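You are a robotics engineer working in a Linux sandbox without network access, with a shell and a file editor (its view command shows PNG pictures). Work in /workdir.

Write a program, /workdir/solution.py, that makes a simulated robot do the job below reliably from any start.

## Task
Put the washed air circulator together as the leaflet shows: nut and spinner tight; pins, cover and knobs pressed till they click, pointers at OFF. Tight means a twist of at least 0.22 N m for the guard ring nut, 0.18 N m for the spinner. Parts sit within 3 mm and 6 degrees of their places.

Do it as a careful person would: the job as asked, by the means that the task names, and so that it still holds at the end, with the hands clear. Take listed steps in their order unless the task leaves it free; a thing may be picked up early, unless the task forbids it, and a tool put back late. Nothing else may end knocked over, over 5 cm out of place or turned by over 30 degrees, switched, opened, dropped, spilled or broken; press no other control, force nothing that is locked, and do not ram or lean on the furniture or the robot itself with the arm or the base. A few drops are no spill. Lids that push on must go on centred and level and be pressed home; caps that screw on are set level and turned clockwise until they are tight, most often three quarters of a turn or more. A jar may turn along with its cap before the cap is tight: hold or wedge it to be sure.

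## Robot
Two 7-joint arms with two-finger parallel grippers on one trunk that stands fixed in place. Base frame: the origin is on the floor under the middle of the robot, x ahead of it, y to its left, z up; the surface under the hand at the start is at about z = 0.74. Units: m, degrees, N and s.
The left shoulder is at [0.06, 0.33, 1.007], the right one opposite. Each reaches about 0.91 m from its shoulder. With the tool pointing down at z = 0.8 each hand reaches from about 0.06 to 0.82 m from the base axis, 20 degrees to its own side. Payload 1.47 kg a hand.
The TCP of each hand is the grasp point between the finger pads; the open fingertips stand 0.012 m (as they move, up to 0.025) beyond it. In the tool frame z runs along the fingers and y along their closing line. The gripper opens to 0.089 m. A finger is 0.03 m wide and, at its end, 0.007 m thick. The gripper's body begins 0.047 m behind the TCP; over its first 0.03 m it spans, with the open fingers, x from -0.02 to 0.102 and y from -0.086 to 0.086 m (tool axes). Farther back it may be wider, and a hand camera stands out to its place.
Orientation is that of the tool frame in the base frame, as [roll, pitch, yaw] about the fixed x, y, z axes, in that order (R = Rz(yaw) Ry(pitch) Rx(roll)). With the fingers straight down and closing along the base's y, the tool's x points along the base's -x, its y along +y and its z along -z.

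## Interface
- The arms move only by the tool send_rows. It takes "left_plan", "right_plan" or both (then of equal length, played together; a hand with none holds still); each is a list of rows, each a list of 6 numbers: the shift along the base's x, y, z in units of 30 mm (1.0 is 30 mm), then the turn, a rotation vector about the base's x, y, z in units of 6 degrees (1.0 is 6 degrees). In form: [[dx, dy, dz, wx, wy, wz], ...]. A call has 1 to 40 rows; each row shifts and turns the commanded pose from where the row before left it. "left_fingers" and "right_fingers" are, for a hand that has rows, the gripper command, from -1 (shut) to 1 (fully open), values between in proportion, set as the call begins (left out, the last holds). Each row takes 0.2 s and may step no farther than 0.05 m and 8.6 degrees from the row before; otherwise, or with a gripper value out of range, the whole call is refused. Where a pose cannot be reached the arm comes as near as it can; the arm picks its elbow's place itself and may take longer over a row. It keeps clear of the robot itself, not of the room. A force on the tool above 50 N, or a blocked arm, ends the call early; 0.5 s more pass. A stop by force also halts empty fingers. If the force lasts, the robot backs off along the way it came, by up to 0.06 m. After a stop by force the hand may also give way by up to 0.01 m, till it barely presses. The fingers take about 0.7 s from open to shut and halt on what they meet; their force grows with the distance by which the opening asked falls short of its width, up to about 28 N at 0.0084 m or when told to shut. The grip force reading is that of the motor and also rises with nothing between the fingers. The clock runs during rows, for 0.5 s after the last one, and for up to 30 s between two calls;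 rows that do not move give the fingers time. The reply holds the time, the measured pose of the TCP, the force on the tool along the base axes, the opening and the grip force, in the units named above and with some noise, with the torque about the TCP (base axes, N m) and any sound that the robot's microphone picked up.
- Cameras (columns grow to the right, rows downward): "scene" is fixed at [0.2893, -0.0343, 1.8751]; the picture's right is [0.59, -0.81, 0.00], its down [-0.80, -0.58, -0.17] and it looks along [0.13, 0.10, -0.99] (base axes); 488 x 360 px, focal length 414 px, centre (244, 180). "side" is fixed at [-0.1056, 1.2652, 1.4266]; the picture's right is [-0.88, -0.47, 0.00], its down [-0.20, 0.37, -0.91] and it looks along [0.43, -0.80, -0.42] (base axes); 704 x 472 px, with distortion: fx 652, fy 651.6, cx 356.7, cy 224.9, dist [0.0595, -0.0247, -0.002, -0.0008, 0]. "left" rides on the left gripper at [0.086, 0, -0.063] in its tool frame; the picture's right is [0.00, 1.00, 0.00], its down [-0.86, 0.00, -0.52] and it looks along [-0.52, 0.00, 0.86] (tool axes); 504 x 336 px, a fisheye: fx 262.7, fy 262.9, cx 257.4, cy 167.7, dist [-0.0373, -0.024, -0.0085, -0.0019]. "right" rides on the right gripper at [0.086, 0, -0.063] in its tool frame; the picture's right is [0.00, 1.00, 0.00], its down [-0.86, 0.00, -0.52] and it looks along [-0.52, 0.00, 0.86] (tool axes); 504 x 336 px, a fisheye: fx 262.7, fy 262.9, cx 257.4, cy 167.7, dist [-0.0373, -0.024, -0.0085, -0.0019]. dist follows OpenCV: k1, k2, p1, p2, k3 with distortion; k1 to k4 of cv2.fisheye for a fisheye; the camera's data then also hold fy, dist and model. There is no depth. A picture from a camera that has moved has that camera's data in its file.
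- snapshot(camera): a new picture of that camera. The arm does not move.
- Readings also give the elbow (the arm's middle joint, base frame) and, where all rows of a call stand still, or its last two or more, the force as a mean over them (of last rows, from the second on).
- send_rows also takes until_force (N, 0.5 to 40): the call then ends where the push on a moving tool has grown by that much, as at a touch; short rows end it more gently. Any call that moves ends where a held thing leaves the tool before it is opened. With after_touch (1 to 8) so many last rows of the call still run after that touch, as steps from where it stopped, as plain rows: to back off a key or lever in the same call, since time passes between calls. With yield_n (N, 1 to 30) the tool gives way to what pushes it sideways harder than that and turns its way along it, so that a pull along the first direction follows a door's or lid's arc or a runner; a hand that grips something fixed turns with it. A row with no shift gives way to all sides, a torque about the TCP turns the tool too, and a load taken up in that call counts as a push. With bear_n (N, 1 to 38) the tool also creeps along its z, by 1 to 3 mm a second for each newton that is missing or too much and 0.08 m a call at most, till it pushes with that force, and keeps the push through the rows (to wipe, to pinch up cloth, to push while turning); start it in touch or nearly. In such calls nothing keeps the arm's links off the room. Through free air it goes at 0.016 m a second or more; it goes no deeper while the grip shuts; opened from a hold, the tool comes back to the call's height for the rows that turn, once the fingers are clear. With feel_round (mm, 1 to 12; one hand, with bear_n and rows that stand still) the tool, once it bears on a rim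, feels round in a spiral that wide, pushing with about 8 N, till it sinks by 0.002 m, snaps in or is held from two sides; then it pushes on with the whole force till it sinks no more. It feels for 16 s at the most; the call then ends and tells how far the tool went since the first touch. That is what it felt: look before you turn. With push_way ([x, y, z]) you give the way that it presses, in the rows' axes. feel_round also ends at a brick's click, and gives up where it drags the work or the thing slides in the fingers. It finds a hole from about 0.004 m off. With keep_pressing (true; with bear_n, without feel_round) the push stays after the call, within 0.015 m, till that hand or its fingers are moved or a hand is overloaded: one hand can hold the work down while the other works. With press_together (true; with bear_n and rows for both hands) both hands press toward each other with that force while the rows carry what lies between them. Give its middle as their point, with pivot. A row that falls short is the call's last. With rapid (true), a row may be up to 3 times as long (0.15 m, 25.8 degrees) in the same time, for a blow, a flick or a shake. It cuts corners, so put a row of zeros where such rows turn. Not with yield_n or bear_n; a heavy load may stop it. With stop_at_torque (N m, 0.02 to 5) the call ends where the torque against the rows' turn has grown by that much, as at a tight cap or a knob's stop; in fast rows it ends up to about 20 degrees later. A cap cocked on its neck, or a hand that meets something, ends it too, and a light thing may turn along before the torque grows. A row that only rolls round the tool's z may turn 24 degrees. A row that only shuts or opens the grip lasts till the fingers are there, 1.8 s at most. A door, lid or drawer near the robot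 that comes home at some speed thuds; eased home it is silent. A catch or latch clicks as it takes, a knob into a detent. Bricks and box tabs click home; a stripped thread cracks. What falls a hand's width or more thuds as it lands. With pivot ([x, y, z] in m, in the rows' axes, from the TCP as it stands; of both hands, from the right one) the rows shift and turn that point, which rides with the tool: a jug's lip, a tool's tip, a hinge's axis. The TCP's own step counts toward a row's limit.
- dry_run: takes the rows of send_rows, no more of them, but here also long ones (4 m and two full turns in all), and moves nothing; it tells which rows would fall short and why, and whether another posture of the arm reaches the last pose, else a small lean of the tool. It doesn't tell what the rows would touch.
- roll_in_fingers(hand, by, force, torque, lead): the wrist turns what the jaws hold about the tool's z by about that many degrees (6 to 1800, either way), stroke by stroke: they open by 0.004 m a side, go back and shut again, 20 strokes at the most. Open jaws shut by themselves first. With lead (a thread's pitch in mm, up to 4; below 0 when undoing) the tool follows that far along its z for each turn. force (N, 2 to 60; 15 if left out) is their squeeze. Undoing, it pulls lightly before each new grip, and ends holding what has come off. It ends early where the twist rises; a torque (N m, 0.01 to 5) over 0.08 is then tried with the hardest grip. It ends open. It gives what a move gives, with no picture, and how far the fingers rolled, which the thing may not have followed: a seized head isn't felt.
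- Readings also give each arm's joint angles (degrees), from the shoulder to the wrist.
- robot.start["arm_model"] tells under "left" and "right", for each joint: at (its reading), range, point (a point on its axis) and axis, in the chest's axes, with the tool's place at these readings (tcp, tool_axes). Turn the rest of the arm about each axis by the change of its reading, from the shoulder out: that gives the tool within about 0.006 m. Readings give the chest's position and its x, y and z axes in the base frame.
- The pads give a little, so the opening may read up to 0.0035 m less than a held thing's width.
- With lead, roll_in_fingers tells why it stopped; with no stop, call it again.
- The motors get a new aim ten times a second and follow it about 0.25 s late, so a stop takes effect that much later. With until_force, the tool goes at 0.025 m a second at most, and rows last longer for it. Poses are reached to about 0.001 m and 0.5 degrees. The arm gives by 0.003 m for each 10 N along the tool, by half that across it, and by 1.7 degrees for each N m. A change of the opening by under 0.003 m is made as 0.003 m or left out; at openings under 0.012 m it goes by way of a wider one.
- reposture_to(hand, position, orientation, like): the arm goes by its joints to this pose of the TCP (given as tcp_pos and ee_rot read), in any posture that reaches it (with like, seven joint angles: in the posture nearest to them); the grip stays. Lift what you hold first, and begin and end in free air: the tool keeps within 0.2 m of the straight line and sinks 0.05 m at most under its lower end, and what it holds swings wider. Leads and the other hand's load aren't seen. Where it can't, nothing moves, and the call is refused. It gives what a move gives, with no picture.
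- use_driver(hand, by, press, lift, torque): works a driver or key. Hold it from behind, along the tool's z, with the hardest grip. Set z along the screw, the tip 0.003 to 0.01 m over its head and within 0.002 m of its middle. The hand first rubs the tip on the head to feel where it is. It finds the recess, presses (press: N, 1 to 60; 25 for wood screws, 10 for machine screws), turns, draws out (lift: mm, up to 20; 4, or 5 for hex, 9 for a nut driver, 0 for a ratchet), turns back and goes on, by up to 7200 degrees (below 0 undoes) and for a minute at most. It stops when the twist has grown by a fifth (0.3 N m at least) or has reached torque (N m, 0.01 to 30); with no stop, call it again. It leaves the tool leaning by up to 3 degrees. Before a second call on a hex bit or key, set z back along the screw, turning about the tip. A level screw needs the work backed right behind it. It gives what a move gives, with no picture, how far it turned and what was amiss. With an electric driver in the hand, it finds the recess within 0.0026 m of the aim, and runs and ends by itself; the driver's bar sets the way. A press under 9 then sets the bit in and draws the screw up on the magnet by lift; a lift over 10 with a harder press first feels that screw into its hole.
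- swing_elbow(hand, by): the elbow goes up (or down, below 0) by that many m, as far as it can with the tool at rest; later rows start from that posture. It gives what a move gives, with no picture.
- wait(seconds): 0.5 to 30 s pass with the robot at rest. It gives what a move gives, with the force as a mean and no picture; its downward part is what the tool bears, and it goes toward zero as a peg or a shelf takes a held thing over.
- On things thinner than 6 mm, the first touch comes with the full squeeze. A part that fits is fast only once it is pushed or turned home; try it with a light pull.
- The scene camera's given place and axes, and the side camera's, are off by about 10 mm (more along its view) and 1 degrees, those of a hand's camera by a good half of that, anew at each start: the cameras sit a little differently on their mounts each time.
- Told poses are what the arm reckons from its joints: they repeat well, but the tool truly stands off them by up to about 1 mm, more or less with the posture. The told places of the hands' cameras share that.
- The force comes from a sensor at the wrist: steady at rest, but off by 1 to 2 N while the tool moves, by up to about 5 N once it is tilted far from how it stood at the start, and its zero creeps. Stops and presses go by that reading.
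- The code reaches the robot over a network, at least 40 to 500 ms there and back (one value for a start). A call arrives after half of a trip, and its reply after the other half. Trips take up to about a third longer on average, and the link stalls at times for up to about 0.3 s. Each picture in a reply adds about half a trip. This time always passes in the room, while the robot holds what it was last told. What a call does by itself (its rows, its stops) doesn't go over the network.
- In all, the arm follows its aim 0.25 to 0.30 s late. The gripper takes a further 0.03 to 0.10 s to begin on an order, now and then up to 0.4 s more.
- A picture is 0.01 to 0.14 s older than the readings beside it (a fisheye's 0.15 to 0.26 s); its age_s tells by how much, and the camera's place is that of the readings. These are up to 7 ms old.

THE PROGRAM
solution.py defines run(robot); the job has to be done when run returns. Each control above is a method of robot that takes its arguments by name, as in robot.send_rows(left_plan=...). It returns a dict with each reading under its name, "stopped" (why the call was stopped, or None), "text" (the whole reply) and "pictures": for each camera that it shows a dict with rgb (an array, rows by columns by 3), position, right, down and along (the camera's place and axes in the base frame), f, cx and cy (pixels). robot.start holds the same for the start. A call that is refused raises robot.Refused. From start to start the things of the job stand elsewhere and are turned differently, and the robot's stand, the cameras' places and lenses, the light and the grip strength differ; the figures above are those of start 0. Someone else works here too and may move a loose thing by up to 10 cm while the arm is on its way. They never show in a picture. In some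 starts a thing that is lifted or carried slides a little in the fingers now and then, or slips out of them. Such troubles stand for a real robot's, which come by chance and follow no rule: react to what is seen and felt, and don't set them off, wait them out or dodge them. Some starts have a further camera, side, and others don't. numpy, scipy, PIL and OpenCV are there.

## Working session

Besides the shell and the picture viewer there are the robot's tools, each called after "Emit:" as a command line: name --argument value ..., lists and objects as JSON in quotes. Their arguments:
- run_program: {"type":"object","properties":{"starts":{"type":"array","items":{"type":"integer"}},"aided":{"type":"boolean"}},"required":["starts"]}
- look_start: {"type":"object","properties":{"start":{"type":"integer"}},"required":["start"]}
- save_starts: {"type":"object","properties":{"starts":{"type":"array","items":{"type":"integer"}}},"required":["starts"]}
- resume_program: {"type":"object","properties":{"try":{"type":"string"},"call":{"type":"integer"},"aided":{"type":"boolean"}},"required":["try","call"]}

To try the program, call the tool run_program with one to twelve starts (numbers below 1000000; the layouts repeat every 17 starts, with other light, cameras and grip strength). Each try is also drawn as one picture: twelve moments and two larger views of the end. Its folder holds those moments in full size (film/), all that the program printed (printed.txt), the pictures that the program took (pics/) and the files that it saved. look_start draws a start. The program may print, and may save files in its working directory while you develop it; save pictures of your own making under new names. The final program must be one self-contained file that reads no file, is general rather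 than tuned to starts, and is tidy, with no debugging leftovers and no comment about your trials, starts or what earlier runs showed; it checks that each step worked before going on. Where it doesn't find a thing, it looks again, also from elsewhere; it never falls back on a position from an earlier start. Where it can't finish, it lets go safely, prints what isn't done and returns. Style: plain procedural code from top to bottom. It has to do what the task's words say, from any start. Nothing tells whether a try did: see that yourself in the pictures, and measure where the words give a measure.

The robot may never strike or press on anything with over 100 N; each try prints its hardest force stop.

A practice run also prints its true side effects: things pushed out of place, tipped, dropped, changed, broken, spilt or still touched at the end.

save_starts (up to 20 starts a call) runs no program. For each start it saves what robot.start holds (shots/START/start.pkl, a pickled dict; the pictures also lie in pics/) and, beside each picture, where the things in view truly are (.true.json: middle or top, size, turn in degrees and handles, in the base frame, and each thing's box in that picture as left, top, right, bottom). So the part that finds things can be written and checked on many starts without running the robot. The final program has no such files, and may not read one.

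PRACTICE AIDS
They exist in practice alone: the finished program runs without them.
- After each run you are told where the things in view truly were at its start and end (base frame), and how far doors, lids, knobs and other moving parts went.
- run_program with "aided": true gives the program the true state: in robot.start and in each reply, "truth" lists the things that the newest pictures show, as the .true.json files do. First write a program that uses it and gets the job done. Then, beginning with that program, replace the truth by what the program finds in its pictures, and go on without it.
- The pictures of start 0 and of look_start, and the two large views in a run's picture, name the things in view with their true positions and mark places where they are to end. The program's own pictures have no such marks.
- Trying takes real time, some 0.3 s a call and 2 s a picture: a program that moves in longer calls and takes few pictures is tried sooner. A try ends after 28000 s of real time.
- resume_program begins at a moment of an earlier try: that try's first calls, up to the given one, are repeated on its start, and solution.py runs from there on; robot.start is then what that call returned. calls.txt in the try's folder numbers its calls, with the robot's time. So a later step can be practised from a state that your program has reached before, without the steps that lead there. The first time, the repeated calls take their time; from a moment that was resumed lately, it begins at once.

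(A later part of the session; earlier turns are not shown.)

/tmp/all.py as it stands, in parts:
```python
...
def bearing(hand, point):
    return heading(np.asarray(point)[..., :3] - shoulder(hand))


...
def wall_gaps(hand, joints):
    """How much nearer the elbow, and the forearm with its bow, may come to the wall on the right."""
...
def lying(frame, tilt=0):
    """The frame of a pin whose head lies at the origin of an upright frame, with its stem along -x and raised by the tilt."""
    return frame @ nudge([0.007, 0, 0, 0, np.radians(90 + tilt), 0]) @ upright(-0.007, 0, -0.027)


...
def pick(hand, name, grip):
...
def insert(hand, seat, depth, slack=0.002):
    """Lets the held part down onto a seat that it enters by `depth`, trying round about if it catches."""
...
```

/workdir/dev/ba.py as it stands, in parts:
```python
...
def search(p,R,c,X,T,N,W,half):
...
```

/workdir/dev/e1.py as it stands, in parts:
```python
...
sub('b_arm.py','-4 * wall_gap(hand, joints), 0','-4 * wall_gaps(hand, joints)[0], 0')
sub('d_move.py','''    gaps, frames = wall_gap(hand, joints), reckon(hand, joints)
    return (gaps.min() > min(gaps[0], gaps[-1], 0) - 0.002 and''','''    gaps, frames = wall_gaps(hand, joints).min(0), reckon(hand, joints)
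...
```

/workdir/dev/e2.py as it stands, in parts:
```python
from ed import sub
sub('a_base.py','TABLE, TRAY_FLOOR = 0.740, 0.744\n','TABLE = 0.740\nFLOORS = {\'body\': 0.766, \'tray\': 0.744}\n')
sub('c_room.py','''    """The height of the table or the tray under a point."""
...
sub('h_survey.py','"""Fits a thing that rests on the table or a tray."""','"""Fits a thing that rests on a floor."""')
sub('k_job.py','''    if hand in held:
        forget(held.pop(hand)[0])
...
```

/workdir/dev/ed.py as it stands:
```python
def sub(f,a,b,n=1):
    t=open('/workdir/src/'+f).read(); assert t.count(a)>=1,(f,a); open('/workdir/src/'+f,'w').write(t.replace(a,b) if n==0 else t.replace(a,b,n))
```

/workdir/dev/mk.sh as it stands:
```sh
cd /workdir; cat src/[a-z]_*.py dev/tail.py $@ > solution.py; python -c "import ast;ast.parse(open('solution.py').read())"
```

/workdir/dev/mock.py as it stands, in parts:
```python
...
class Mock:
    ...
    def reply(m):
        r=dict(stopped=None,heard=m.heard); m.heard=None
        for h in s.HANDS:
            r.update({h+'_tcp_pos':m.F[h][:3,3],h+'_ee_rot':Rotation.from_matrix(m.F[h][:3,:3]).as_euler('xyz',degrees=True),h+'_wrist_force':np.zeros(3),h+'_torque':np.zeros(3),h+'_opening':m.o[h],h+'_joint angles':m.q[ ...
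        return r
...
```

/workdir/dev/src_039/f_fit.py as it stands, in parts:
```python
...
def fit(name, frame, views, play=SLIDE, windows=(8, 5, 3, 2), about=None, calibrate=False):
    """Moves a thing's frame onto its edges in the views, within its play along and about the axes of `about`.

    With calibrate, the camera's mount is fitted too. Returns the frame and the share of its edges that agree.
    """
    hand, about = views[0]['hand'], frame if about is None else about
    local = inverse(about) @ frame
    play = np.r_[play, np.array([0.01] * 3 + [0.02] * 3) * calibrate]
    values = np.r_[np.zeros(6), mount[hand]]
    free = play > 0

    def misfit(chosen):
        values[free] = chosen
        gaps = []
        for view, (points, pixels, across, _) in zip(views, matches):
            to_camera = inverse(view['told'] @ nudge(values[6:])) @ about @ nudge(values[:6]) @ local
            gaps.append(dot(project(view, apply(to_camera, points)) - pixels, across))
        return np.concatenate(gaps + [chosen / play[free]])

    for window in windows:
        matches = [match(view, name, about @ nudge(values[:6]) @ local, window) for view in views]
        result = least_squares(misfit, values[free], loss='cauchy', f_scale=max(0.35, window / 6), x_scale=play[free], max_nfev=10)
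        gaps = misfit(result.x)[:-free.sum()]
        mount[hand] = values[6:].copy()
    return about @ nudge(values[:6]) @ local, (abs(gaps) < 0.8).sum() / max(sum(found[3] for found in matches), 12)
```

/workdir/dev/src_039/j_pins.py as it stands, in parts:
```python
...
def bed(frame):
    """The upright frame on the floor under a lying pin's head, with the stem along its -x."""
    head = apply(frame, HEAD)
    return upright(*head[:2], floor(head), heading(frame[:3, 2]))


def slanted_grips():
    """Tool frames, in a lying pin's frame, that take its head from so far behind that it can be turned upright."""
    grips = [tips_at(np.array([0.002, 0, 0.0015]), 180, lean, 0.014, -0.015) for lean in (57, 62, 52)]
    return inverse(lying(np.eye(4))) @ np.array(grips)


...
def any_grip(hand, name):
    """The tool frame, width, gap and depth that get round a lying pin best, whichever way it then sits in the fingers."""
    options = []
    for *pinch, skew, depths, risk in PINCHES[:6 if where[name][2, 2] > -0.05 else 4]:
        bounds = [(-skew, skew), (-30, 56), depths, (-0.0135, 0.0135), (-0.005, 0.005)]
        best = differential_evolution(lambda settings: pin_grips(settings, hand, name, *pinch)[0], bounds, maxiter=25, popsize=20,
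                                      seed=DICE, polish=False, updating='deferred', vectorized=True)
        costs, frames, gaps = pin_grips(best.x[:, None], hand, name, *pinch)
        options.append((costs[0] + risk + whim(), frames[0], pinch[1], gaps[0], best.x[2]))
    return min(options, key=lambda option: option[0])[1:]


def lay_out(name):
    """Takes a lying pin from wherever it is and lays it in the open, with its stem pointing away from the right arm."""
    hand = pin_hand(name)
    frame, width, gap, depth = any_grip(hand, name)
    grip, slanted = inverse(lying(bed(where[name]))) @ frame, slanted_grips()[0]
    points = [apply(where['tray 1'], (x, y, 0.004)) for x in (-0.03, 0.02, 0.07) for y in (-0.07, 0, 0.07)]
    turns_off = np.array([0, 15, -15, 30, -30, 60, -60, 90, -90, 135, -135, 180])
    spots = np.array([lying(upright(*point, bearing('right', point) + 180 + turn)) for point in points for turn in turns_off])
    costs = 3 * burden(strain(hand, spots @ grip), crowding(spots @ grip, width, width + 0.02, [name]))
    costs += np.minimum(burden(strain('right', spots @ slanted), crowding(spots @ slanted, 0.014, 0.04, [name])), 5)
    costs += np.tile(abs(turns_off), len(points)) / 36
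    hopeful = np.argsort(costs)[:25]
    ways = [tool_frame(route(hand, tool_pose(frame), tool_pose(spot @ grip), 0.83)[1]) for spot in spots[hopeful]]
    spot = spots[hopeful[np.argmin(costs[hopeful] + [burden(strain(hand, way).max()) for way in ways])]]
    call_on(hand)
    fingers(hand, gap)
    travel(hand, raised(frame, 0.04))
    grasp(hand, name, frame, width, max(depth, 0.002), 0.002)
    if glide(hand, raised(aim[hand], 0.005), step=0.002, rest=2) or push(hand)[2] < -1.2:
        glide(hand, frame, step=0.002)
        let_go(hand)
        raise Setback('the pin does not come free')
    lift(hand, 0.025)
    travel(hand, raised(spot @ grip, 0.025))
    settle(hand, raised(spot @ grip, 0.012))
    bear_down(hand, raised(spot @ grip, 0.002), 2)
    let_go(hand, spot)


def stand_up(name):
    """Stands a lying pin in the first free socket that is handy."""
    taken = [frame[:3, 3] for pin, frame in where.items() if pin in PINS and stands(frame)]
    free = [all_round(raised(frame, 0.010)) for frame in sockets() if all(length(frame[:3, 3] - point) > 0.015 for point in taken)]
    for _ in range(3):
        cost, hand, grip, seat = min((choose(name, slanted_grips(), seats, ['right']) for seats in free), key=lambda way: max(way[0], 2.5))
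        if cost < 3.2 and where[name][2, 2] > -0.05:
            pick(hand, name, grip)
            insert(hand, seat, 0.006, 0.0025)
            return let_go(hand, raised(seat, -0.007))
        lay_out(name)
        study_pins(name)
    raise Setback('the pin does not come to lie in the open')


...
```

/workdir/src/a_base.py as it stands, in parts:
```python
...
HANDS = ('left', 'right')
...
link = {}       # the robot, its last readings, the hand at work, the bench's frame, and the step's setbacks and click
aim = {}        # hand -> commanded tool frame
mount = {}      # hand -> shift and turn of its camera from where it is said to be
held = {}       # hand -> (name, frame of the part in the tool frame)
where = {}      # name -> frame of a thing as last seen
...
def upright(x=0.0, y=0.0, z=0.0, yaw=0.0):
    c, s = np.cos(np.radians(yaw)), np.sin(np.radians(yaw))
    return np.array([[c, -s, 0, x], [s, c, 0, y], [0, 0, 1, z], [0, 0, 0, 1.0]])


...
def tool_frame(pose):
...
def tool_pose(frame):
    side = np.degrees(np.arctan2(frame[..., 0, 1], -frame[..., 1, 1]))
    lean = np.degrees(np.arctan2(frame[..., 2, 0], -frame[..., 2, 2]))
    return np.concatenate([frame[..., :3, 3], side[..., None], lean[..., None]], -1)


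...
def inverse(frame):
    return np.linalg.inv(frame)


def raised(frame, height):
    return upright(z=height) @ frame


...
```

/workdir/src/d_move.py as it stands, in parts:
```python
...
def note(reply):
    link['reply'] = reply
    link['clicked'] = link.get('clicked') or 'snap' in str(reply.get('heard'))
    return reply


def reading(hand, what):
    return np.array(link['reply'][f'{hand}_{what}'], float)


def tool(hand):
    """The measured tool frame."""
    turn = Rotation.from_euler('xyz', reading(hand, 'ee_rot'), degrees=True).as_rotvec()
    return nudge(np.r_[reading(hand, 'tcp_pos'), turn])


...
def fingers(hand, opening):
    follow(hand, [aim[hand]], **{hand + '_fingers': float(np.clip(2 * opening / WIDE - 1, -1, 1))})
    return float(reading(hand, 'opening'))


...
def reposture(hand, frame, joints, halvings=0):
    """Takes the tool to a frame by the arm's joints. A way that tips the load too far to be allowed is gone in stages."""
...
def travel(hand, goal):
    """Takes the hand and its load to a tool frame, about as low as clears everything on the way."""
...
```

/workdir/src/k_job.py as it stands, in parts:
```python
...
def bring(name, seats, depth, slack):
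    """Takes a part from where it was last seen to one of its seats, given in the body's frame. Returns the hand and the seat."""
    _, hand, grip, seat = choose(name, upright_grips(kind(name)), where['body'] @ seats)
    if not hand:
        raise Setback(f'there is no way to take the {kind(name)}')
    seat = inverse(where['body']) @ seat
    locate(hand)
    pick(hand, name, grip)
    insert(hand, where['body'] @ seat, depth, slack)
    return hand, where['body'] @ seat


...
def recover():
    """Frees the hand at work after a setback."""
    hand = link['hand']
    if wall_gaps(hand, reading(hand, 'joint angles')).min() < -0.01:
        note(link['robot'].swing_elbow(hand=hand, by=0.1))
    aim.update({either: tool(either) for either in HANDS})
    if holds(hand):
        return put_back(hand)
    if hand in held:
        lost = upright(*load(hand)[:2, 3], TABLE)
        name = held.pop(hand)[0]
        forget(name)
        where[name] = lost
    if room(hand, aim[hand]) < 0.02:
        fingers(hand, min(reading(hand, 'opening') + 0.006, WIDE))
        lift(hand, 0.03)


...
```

```bash
cd /workdir/dev; cat > e3.py <<'E'
from ed import sub
sub('j_pins.py','''    """The tool frame, width, gap and depth that get round a lying pin best, whichever way it then sits in the fingers."""''',
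'''    """The tool frame, width, gap and depth that get round a lying pin best, and how far the fingers swivel it as they shut."""''')
sub('j_pins.py',"frames[0], pinch[1], gaps[0], best.x[2]))","frames[0], pinch[1], gaps[0], best.x[2], best.x[0] * (pinch[0] % 180 == 0)))")
sub('j_pins.py','''    frame, width, gap, depth = any_grip(hand, name)
    grip, slanted = inverse(lying(bed(where[name]))) @ frame, slanted_grips()[0]
''','''    frame, width, gap, depth, swivel = any_grip(hand, name)
    grip, slanted = inverse(lying(bed(where[name]) @ upright(yaw=swivel))) @ frame, slanted_grips()[0]
''')
sub('j_pins.py','''def stand_up(name):''','''def line_up(hand):
    """Turns a hand that points away from its arm into the arm's plane, so that the wrist can bend through straight without rolling."""
    pose = tool_pose(raised(aim[hand], 0.03))
    roll, bend = reading(hand, 'joint angles')[4:6]
    if bend < 0 and abs(roll) > 15:
        travel(hand, tool_frame([*pose[:3], bearing(hand, pose), pose[4]]))


def stand_up(name):''')
sub('j_pins.py','''            pick(hand, name, grip)
            insert(hand, seat, 0.006, 0.0025)''','''            pick(hand, name, grip)
            line_up(hand)
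            insert(hand, seat, 0.006, 0.0025)''')
sub('d_move.py','''    link['clicked'] = link.get('clicked') or 'snap' in str(reply.get('heard'))
    return reply
''','''    link['clicked'] = link.get('clicked') or 'snap' in str(reply.get('heard'))
    if not reply.get('stopped'):
        free.update({hand: (tool(hand), reading(hand, 'joint angles')) for hand in HANDS})
    return reply
''')
sub('a_base.py','''mount = {} ''','''free = {}       # hand -> tool frame and joint angles after the last move that was not stopped
mount = {} ''')
sub('f_fit.py','''    free = play > 0
''','''    loose = play > 0
''')
sub('k_job.py','''    hand = link['hand']
    if wall_gaps(''','''    hand = link['hand']
    if 'blocked' in str(link['reply'].get('stopped')):
        reposture(hand, *free[hand])
    if wall_gaps(''')
E
python e3.py; cd ../src; sed -i 's/values\[free\]/values[loose]/g; s/play\[free\]/play[loose]/g; s/-free.sum()/-loose.sum()/' f_fit.py; sed -i 's/^    free = \[all_round(raised(frame, 0.010))/    empty = [all_round(raised(frame, 0.010))/; s/for seats in free)/for seats in empty)/' j_pins.py; grep -nw "free" *.py | cut -c1-160; cd ../dev; python mock.py 4 0 2>&1 | cut -c1-170
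```

```text
a_base.py:27:free = {}       # hand -> tool frame and joint angles after the last move that was not stopped
c_room.py:26:    From above, the room under the assembly's overhang does not count as free.
d_move.py:7:        free.update({hand: (tool(hand), reading(hand, 'joint angles')) for hand in HANDS})
i_handle.py:74:    """Brings the tool to a frame in free air and takes the force there as its zero."""
i_handle.py:103:    """Moves the tool straight to a frame through free air."""
j_pins.py:121:        raise Setback('the pin does not come free')
j_pins.py:138:    """Stands a lying pin in the first free socket that is handy."""
k_job.py:145:        reposture(hand, *free[hand])
   wall -0.0107 start right repo (0.388 -0.252 1.060 s-180 l0) [  43.  -30.  -23.  128.  -11.   81. -155.] ['<module>', 'run', 'persist', 'leave_wall']
   choose knob 1 6.4 right (0.455 -0.050 0.776 s147 l8) (0.515 0.135 0.800 s0 l8) strain 0.74 0.12
   room 0.0086 rear guard left (0.597 0.124 0.923 s-69 l29) [ 15.  13.   0. 115.  38.  40. -81.] [0.6  0.15 0.92] [ 13.  13.   0. 116.  33.  39. -75.] ['install', 'bring'
   lay pin 1 right 0.014 (0.503 -0.191 0.771 s-34 l-0) -> (0.658 -0.118 0.771 s-71 l-0) cost 3.5 off 90
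   lay pin 2 right 0.014 (0.512 -0.260 0.771 s-47 l0) -> (0.665 -0.139 0.771 s-71 l0) cost 3.5 off 90
   lay pin 3 right 0.014 (0.522 -0.384 0.768 s77 l-1) -> (0.548 -0.130 0.772 s22 l-1) cost 0.0 off 0
The air circulator is put together.
4 {'rows': 697, 'repo': 167} wall gap -0.0107 room (np.float64(0.0086), 'rear guard', 'left') 54s
   room 0.0083 rear guard left (0.448 0.175 0.923 s-70 l29) [ 13. -15.   0. 146.  40.  39. -87.] [0.45 0.2  0.92] [ 11. -15.   0. 147.  35.  38. -81.] ['install', 'bring'
   lay pin 1 right 0.014 (0.346 -0.282 0.774 s-55 l-18) -> (0.460 -0.076 0.774 s-117 l-18) cost 2.9 off 30
   lay pin 2 right 0.027 (0.298 -0.157 0.776 s1 l-24) -> (0.510 -0.070 0.776 s152 l-24) cost 1.7 off 0
   lay pin 3 right 0.027 (0.322 -0.237 0.774 s84 l-18) -> (0.514 -0.069 0.774 s-54 l-18) cost 0.5 off 0
The air circulator is put together.
0 {'rows': 694, 'repo': 185} wall gap -0.0019 room (np.float64(0.0083), 'rear guard', 'left') 57s
```

```bash
cd /workdir/dev; python - <<'E'
from ed import sub
sub('k_job.py',"str(link['reply'].get('stopped')):","str(link['reply'].pop('stopped', None)):")
E
cd ..; grep "fit body\|fit rim\|fit front guard\|> tighten" runs/040_start168/log.txt | grep -o "#[0-9]* \|> tighten.*\|yaw [-0-9.]*" | tr '\n' ' ' | sed 's/\(yaw -9[0-9].0\) \(#[0-9]*  yaw -9[0-9].0 \)*/\1 /g' | cut -c1-600; echo; grep -n "stop_at_torque" runs/040_start168/log.txt | cut -c1-190 | grep stopped; n=$(grep -n "stop_at_torque" runs/040_start168/log.txt | grep stopped | head -1 | cut -d: -f1); sed -n "$((n-3)),$((n+14))p" runs/040_start168/log.txt | cut -c1-150
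```

```text
#26  yaw -90.0 #333  > tighten nut 0.0013 0.109 0.22 #342  yaw -91.0 #502  > tighten spinner 0.0012 0.155 0.18 #512  yaw -98.0 

478: 623.3 #386    . send l 40 {'stop_at_torque': 0.12} (0.6703 0.0894 0.8719 s64 l-0) F [-1.1, -1.2, 2.3] Tz -0.13 o 0.0484 q3 6 q7 88 q5 -5 q6 66 ey 0.254 stopped in row 21 (left hand): th
683: 928.7 #557    . send l 40 {'stop_at_torque': 0.12} (0.6705 0.0907 0.9212 s66 l-0) F [-0.5, -1.4, 0.1] Tz -0.11 o 0.0295 q3 7 q7 89 q5 -4 q6 73 ey 0.257 stopped in row 20 (left hand): th
 611.4 #383    . send l 1 {'left_fingers': 0.39639639639639634} (0.6708 0.0902 0.8721 s-154 l0) F [-0.56, -0.7, -0.75] Tz 0.0 o 0.0625 q3 44 q7 -116 q
 617.0 #384    . send l 25  (0.6712 0.0902 0.8721 s110 l-0) F [0.1, -0.9, 0.1] Tz 0.01 o 0.0625 q3 -1 q7 131 q5 1 q6 65 ey 0.242  
 618.6 #385    . send l 1 {'left_fingers': -1.0} (0.6707 0.0891 0.8719 s110 l0) F [-0.82, -2.07, 0.33] Tz 0.02 o 0.0484 q3 -1 q7 131 q5 1 q6 66 ey 0.2
 623.3 #386    . send l 40 {'stop_at_torque': 0.12} (0.6703 0.0894 0.8719 s64 l-0) F [-1.1, -1.2, 2.3] Tz -0.13 o 0.0484 q3 6 q7 88 q5 -5 q6 66 ey 0.2
 624.4 #387    . send l 2  (0.6702 0.0895 0.8718 s63 l-0) F [-1.5, -1.5, -0.2] Tz 0.16 o 0.0484 q3 6 q7 87 q5 -5 q6 66 ey 0.254  
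 625.4 #388    . send l 2  (0.6702 0.0896 0.8717 s62 l-0) F [0.7, -2.0, 0.7] Tz 0.19 o 0.0484 q3 7 q7 86 q5 -5 q6 66 ey 0.255  
 626.5 #389    . send l 2  (0.6701 0.0896 0.8717 s61 l-0) F [0.5, -1.4, 0.5] Tz 0.21 o 0.0484 q3 7 q7 85 q5 -5 q6 66 ey 0.255  
 627.5 #390    . send l 2  (0.6700 0.0896 0.8716 s60 l-0) F [-0.3, -0.6, 1.5] Tz 0.23 o 0.0484 q3 7 q7 84 q5 -5 q6 66 ey 0.255  
 628.6 #391    . send l 2  (0.6700 0.0896 0.8715 s59 l-0) F [-0.1, -1.1, -0.3] Tz 0.18 o 0.0484 q3 7 q7 83 q5 -5 q6 66 ey 0.256  
 629.6 #392    . send l 2  (0.6704 0.0898 0.8714 s58 l-0) F [-2.9, 1.2, 2.2] Tz 0.3 o 0.0484 q3 7 q7 82 q5 -5 q6 66 ey 0.256  
 630.6 #393    . send l 2  (0.6702 0.0899 0.8713 s57 l0) F [0.3, 1.0, 0.9] Tz 0.36 o 0.0484 q3 8 q7 81 q5 -6 q6 66 ey 0.256  
 631.8 #394    . send l 2  (0.6699 0.0897 0.8713 s55 l-0) F [1.3, -1.5, 0.0] Tz 0.26 o 0.0484 q3 8 q7 80 q5 -6 q6 66 ey 0.256  
 632.8 #395    . send l 2  (0.6706 0.0900 0.8714 s54 l0) F [0.9, -0.8, -0.4] Tz 0.09 o 0.0484 q3 8 q7 79 q5 -6 q6 66 ey 0.256  
 633.9 #396    . send l 2  (0.6702 0.0897 0.8713 s53 l0) F [0.0, 0.2, -0.3] Tz 0.12 o 0.0484 q3 8 q7 77 q5 -6 q6 66 ey 0.257  
 634.9 #397    . send l 2  (0.6698 0.0897 0.8713 s52 l0) F [-2.0, 1.2, -0.2] Tz 0.03 o 0.0484 q3 8 q7 76 q5 -6 q6 66 ey 0.257  
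 636.1 #398    . send l 2  (0.6706 0.0899 0.8713 s50 l0) F [-0.7, 0.4, 0.0] Tz 0.18 o 0.0484 q3 8 q7 75 q5 -6 q6 66 ey 0.257  
 637.1 #399    . send l 2  (0.6699 0.0890 0.8713 s49 l0) F [-2.0, 2.1, -0.4] Tz 0.23 o 0.0484 q3 9 q7 74 q5 -7 q6 66 ey 0.257  
 638.1 #400    . send l 2  (0.6699 0.0891 0.8713 s48 l0) F [0.7, -1.0, -0.1] Tz 0.26 o 0.0484 q3 9 q7 73 q5 -7 q6 66 ey 0.258  
```

```bash
cd /workdir; sed -n '493,500p' runs/040_start168/log.txt | cut -c1-130; cat > dev/t56.py <<'E'
import glob,re
for d in sorted(glob.glob('/workdir/runs/0[34][0-9]_start*')):
    try: L=open(d+'/log.txt').read().split('\n')
    except: continue
    out=[]; name=''
    for i,l in enumerate(L):
        m=re.search(r'> tighten (\w+)',l)
        if m: name=m.group(1)
        if 'stop_at_torque' in l and 'stopped' in l:
            T=[]; z=float(re.search(r'Tz ([-.\d]+)',next(x for x in L[i::-1] if "_fingers'" in x and "-1.0" not in x.split('}')[0] and ' l ' in x)).group(1))
            for x in L[i+1:]:
                if 'send l 2  ' not in x: break
                T.append(round(float(re.search(r'Tz ([-.\d]+)',x).group(1)),2))
            out.append((name,T))
    if len(out)>=2 and (max(len(t) for _,t in out)>=9 or len(out)>2): print(d[-12:],*['%s %s'%(n,' '.join('%d'%round(100*x) for x in t)) for n,t in out],sep=' | ')
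E
python dev/t56.py | cut -c1-260
```

```text
 639.1 #401    . send l 2  (0.6699 0.0892 0.8713 s47 l-0) F [1.5, -1.6, -0.3] Tz 0.31 o 0.0484 q3 9 q7 72 q5 -7 q6 66 ey 0.258  
 640.4 #402    . send l 2  (0.6697 0.0893 0.8712 s45 l-0) F [-0.9, -2.2, -0.1] Tz 0.45 o 0.0484 q3 9 q7 70 q5 -7 q6 66 ey 0.259  
 641.4 #403    . send l 1 {'left_fingers': 0.39639639639639634} (0.6701 0.0894 0.8717 s45 l0) F [-0.43, -0.68, -0.52] Tz 0.0 o 0.0
 643.2 #404    . send l 6  (0.6702 0.0892 0.9012 s45 l0) F [-0.1, -0.9, -0.6] Tz 0.01 o 0.0616 q3 9 q7 70 q5 -7 q6 70 ey 0.259  
 643.2 #404  > fit_impeller impeller
 643.2 #404   > find impeller
 643.2 #404    > survey left 0
 644.8 #405     . send l 4  (0.6701 0.0890 0.9520 s45 l-0) F [-0.1, -1.0, 0.0] Tz 0.02 o 0.0616 q3 9 q7 70 q5 -6 q6 78 ey 0.259  
/030_start34 | nut 18 14 17 26 22 32 37 31 42 | spinner 19 9 22 15 29 20 31 31 42
/030_start35 | nut 7 14 17 23 24 27 31 20 29 38 50 | spinner 9 7 16 18 16 12 10 16 18 23 25 27 29
/030_start37 | nut 12 15 18 18 28 29 26 25 14 11 13 30 20 24 34 | spinner 12 17 16 20 21 28 27 37
/030_start41 | nut 11 14 16 20 26 28 29 20 41 | spinner 9 9 11 12 17 20 24 25 19 23 14 14 14 9 -4 25
/030_start43 | nut 11 23 26 25 17 29 36 20 36 48 | spinner 18 18 17 27 24 23 28 34 39
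/030_start45 | nut 22 28 27 34 40 37 47 | spinner 11 11 11 18 12 28 27 30 32
/030_start47 | nut 12 20 18 28 22 36 40 32 7 21 21 21 21 44 | spinner 14 8 20 23 20 21 24 30 38
/030_start48 | nut -3 25 9 25 31 29 36 43 48 | spinner 13 18 19 14 21 30 27 31 27
/030_start49 | nut 14 14 31 41 41 48 | spinner 10 10 19 18 20 19 25 28 28 35
/030_start50 | nut 24 34 30 36 34 | spinner 4 5 11 18 19 13 11 7 15 21 25 24 26 33
/034_start39 | nut 15 8 16 20 15 15 20 19 28 31 35 45 | spinner 8 12 17 10 9 18 12 18 26 26 30 33
/034_start51 | nut 6 19 21 20 30 32 41 | spinner 11 11 16 16 13 24 25 21 27 27
/034_start52 | nut 15 11 21 25 30 37 31 44 | spinner 10 12 17 10 16 23 25 31 28 31
/034_start53 | nut 7 27 30 30 31 41 | spinner 14 15 20 15 20 23 28 31 25 38
/034_start55 | nut 3 15 18 21 28 31 33 33 | spinner 9 15 15 15 23 22 27 32 38
/034_start57 | nut 15 16 17 20 24 27 29 14 16 18 26 33 26 34 29 | spinner 5 13 13 16 17 18 16 30 20 31 31 39
/034_start58 | nut 25 30 36 37 33 | spinner 10 10 11 16 14 21 21 22 28 22 22
/034_start61 | nut 11 5 11 18 14 24 28 27 35 42 | spinner 8 16 16 22 21 24 17 20 16 8 13 24 24 30
/034_start63 | nut 12 17 23 29 27 30 38 33 47 | spinner 14 16 13 22 24 19 26 33 33 35
/034_start65 | nut 19 26 29 23 27 28 38 43 | spinner 19 11 12 14 25 28 22 27 36
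/034_start82 | nut 11 16 28 31 37 37 | spinner 9 14 16 17 10 8 13 22 24 27 24
035_start100 | nut 20 23 26 26 32 27 21 8 28 40 | spinner 8 13 16 8 10 16 16 26 26 24 31
035_start103 | nut 7 17 21 23 23 33 39 42 | spinner 15 17 15 16 21 19 26 31 30 43
035_start107 | nut 5 19 21 14 26 27 21 15 22 27 29 37 38 51 | spinner 14 7 16 15 22 19 17 25 37
035_start108 | nut 6 14 14 24 24 21 27 33 28 18 15 16 32 | spinner 10 12 13 21 18 23 29 27 39
035_start115 | nut -3 14 14 21 22 22 18 21 22 30 34 31 20 37 | spinner 12 11 12 19 21 24 27 31 33
035_start116 | nut 10 26 1 32 34 13 13 28 20 36 34 | spinner 14 14 19 14 21 31 32 27 27
035_start118 | nut 19 25 28 25 36 40 | spinner 13 14 16 13 18 14 19 8 11 20 23 25 28 31
035_start120 | nut 6 10 18 19 19 27 7 12 1 4 | nut 13 30 46 | spinner 10 15 17 20 23 26 25 31 35
035_start124 | nut 18 24 32 32 42 39 | spinner 11 9 17 19 20 21 22 11 14 23 24 29 25 33 35 42
035_start133 | nut 11 -6 2 | nut 5 12 16 28 35 30 43 | spinner 10 8 19 11 11 22 29 27 25
038_start140 | nut 16 14 14 0 13 10 15 26 18 23 48 | spinner 13 15 10 16 21 21 25 30 30 31
038_start141 | nut 11 15 20 18 21 19 17 13 25 27 34 15 -2 3 | nut 33 19 46 | spinner 13 14 16 16 21 21 19 31 36
038_start142 | nut 13 18 14 21 21 21 27 37 32 10 16 24 29 | spinner 10 16 13 14 22 27 30 33
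038_start143 | nut 5 12 18 18 16 30 4 23 35 30 29 | spinner 12 12 13 22 20 24 19 31 36
038_start144 | nut 13 13 25 26 32 33 37 28 40 | spinner 15 16 21 28 16 29 31 42
038_start145 | nut 11 12 21 26 19 39 33 39 41 | spinner 12 13 17 9 23 28 32 34 31
038_start146 | nut 1 13 6 17 22 15 33 18 19 27 42 | spinner 11 15 12 19 23 22 25 18 19 18 10 9 22 27 32
038_start147 | nut 16 20 24 27 25 27 40 42 | spinner 5 12 15 12 15 18 23 23 30 39
038_start148 | nut 38 44 | spinner 12 10 12 20 22 24 30 28 31 33
038_start149 | nut 12 11 18 16 28 30 14 19 22 34 35 | spinner 9 6 14 10 18 24 25 24 26
038_start151 | nut 0 8 28 30 21 28 33 36 43 | spinner 11 19 22 21 25 28 35 33 40
038_start152 | nut 13 27 29 27 31 43 | spinner 11 19 19 20 13 16 21 25 25 29 34 35 35
039_start150 | nut 16 23 25 17 30 31 36 40 | spinner 13 14 19 23 20 18 11 11 27 25 29 31
039_start153 | nut 18 22 4 10 32 35 32 33 | spinner 13 16 20 21 10 29 33 28 30
039_start154 | nut 9 19 21 26 26 17 26 17 3 21 41 | spinner 13 13 17 16 15 25 14 28 21 27 40
039_start155 | nut 16 19 11 22 26 35 34 41 34 | spinner 18 20 26 24 29 30 37
039_start156 | nut 29 39 41 | spinner 9 12 9 12 22 20 28 27 34
039_start157 | nut 21 27 24 16 6 14 26 31 30 12 0 | nut 48 | spinner 13 19 27 27 20 24 15 15 22 28 31 33 34
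039_start158 | nut 16 14 22 19 15 19 19 27 31 30 30 19 10 0 31 | spinner 10 12 7 8 10 21 23 22 16 16 11 12 21 24 25 26
039_start160 | nut 14 9 30 26 37 17 25 7 10 -2 7 | nut 39 46 | spinner 7 13 10 14 16 14 21 26 22 27 36
039_start161 | nut 10 20 24 23 28 21 32 38 46 | spinner 9 21 18 21 25 32 32 40
039_start162 | nut 9 -3 13 1 18 39 35 30 43 | spinner 11 17 12 20 22 27 30 29 36
039_start169 | nut 21 25 21 24 26 26 40 43 | spinner 11 16 20 20 23 20 14 13 19 22 30 35 33 28
040_start157 | nut 14 17 12 10 | nut 4 35 42 18 52 | spinner 13 15 18 20 19 23 26 30 34 27 26 28 23 24 25 18 17 25 32
040_start168 | nut 16 19 21 23 18 30 36 26 9 12 3 18 23 26 31 45 | spinner 11 15 20 19 16 24 33 29 39
040_start170 | nut 14 8 23 25 23 30 25 20 39 43 | spinner 13 15 21 22 28 24 32 31 37
040_start172 | nut 5 16 19 21 26 28 36 33 38 | spinner 8 10 17 20 20 18 21 20 31 40
040_start174 | nut -1 10 17 23 27 27 32 23 46 | spinner 13 14 19 14 21 25 27 29 34
040_start175 | nut 16 22 22 12 21 18 20 26 26 30 38 45 | spinner 10 15 18 16 20 20 23 31 32
040_start176 | nut 15 16 18 14 22 21 14 21 23 30 35 38 27 43 | spinner 14 15 17 16 14 30 26 21 39
040_start177 | nut 24 23 33 34 39 42 | spinner 16 15 17 12 23 28 21 31 33 30
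040_start178 | nut 18 21 18 14 29 17 22 26 36 45 | spinner 13 18 14 18 18 29 18 18 28 14 48
040_start179 | nut -10 0 13 15 38 37 24 47 | spinner 10 15 19 12 19 16 25 24 24 27 31 36 43
```

```bash
cd /workdir; sh dev/mk.sh; python -c "import ast;ast.parse(open('solution.py').read())"; python -m pyflakes /tmp/all.py 2>&1 | head -5
```

```text
python3.13: No module named pyflakes
```

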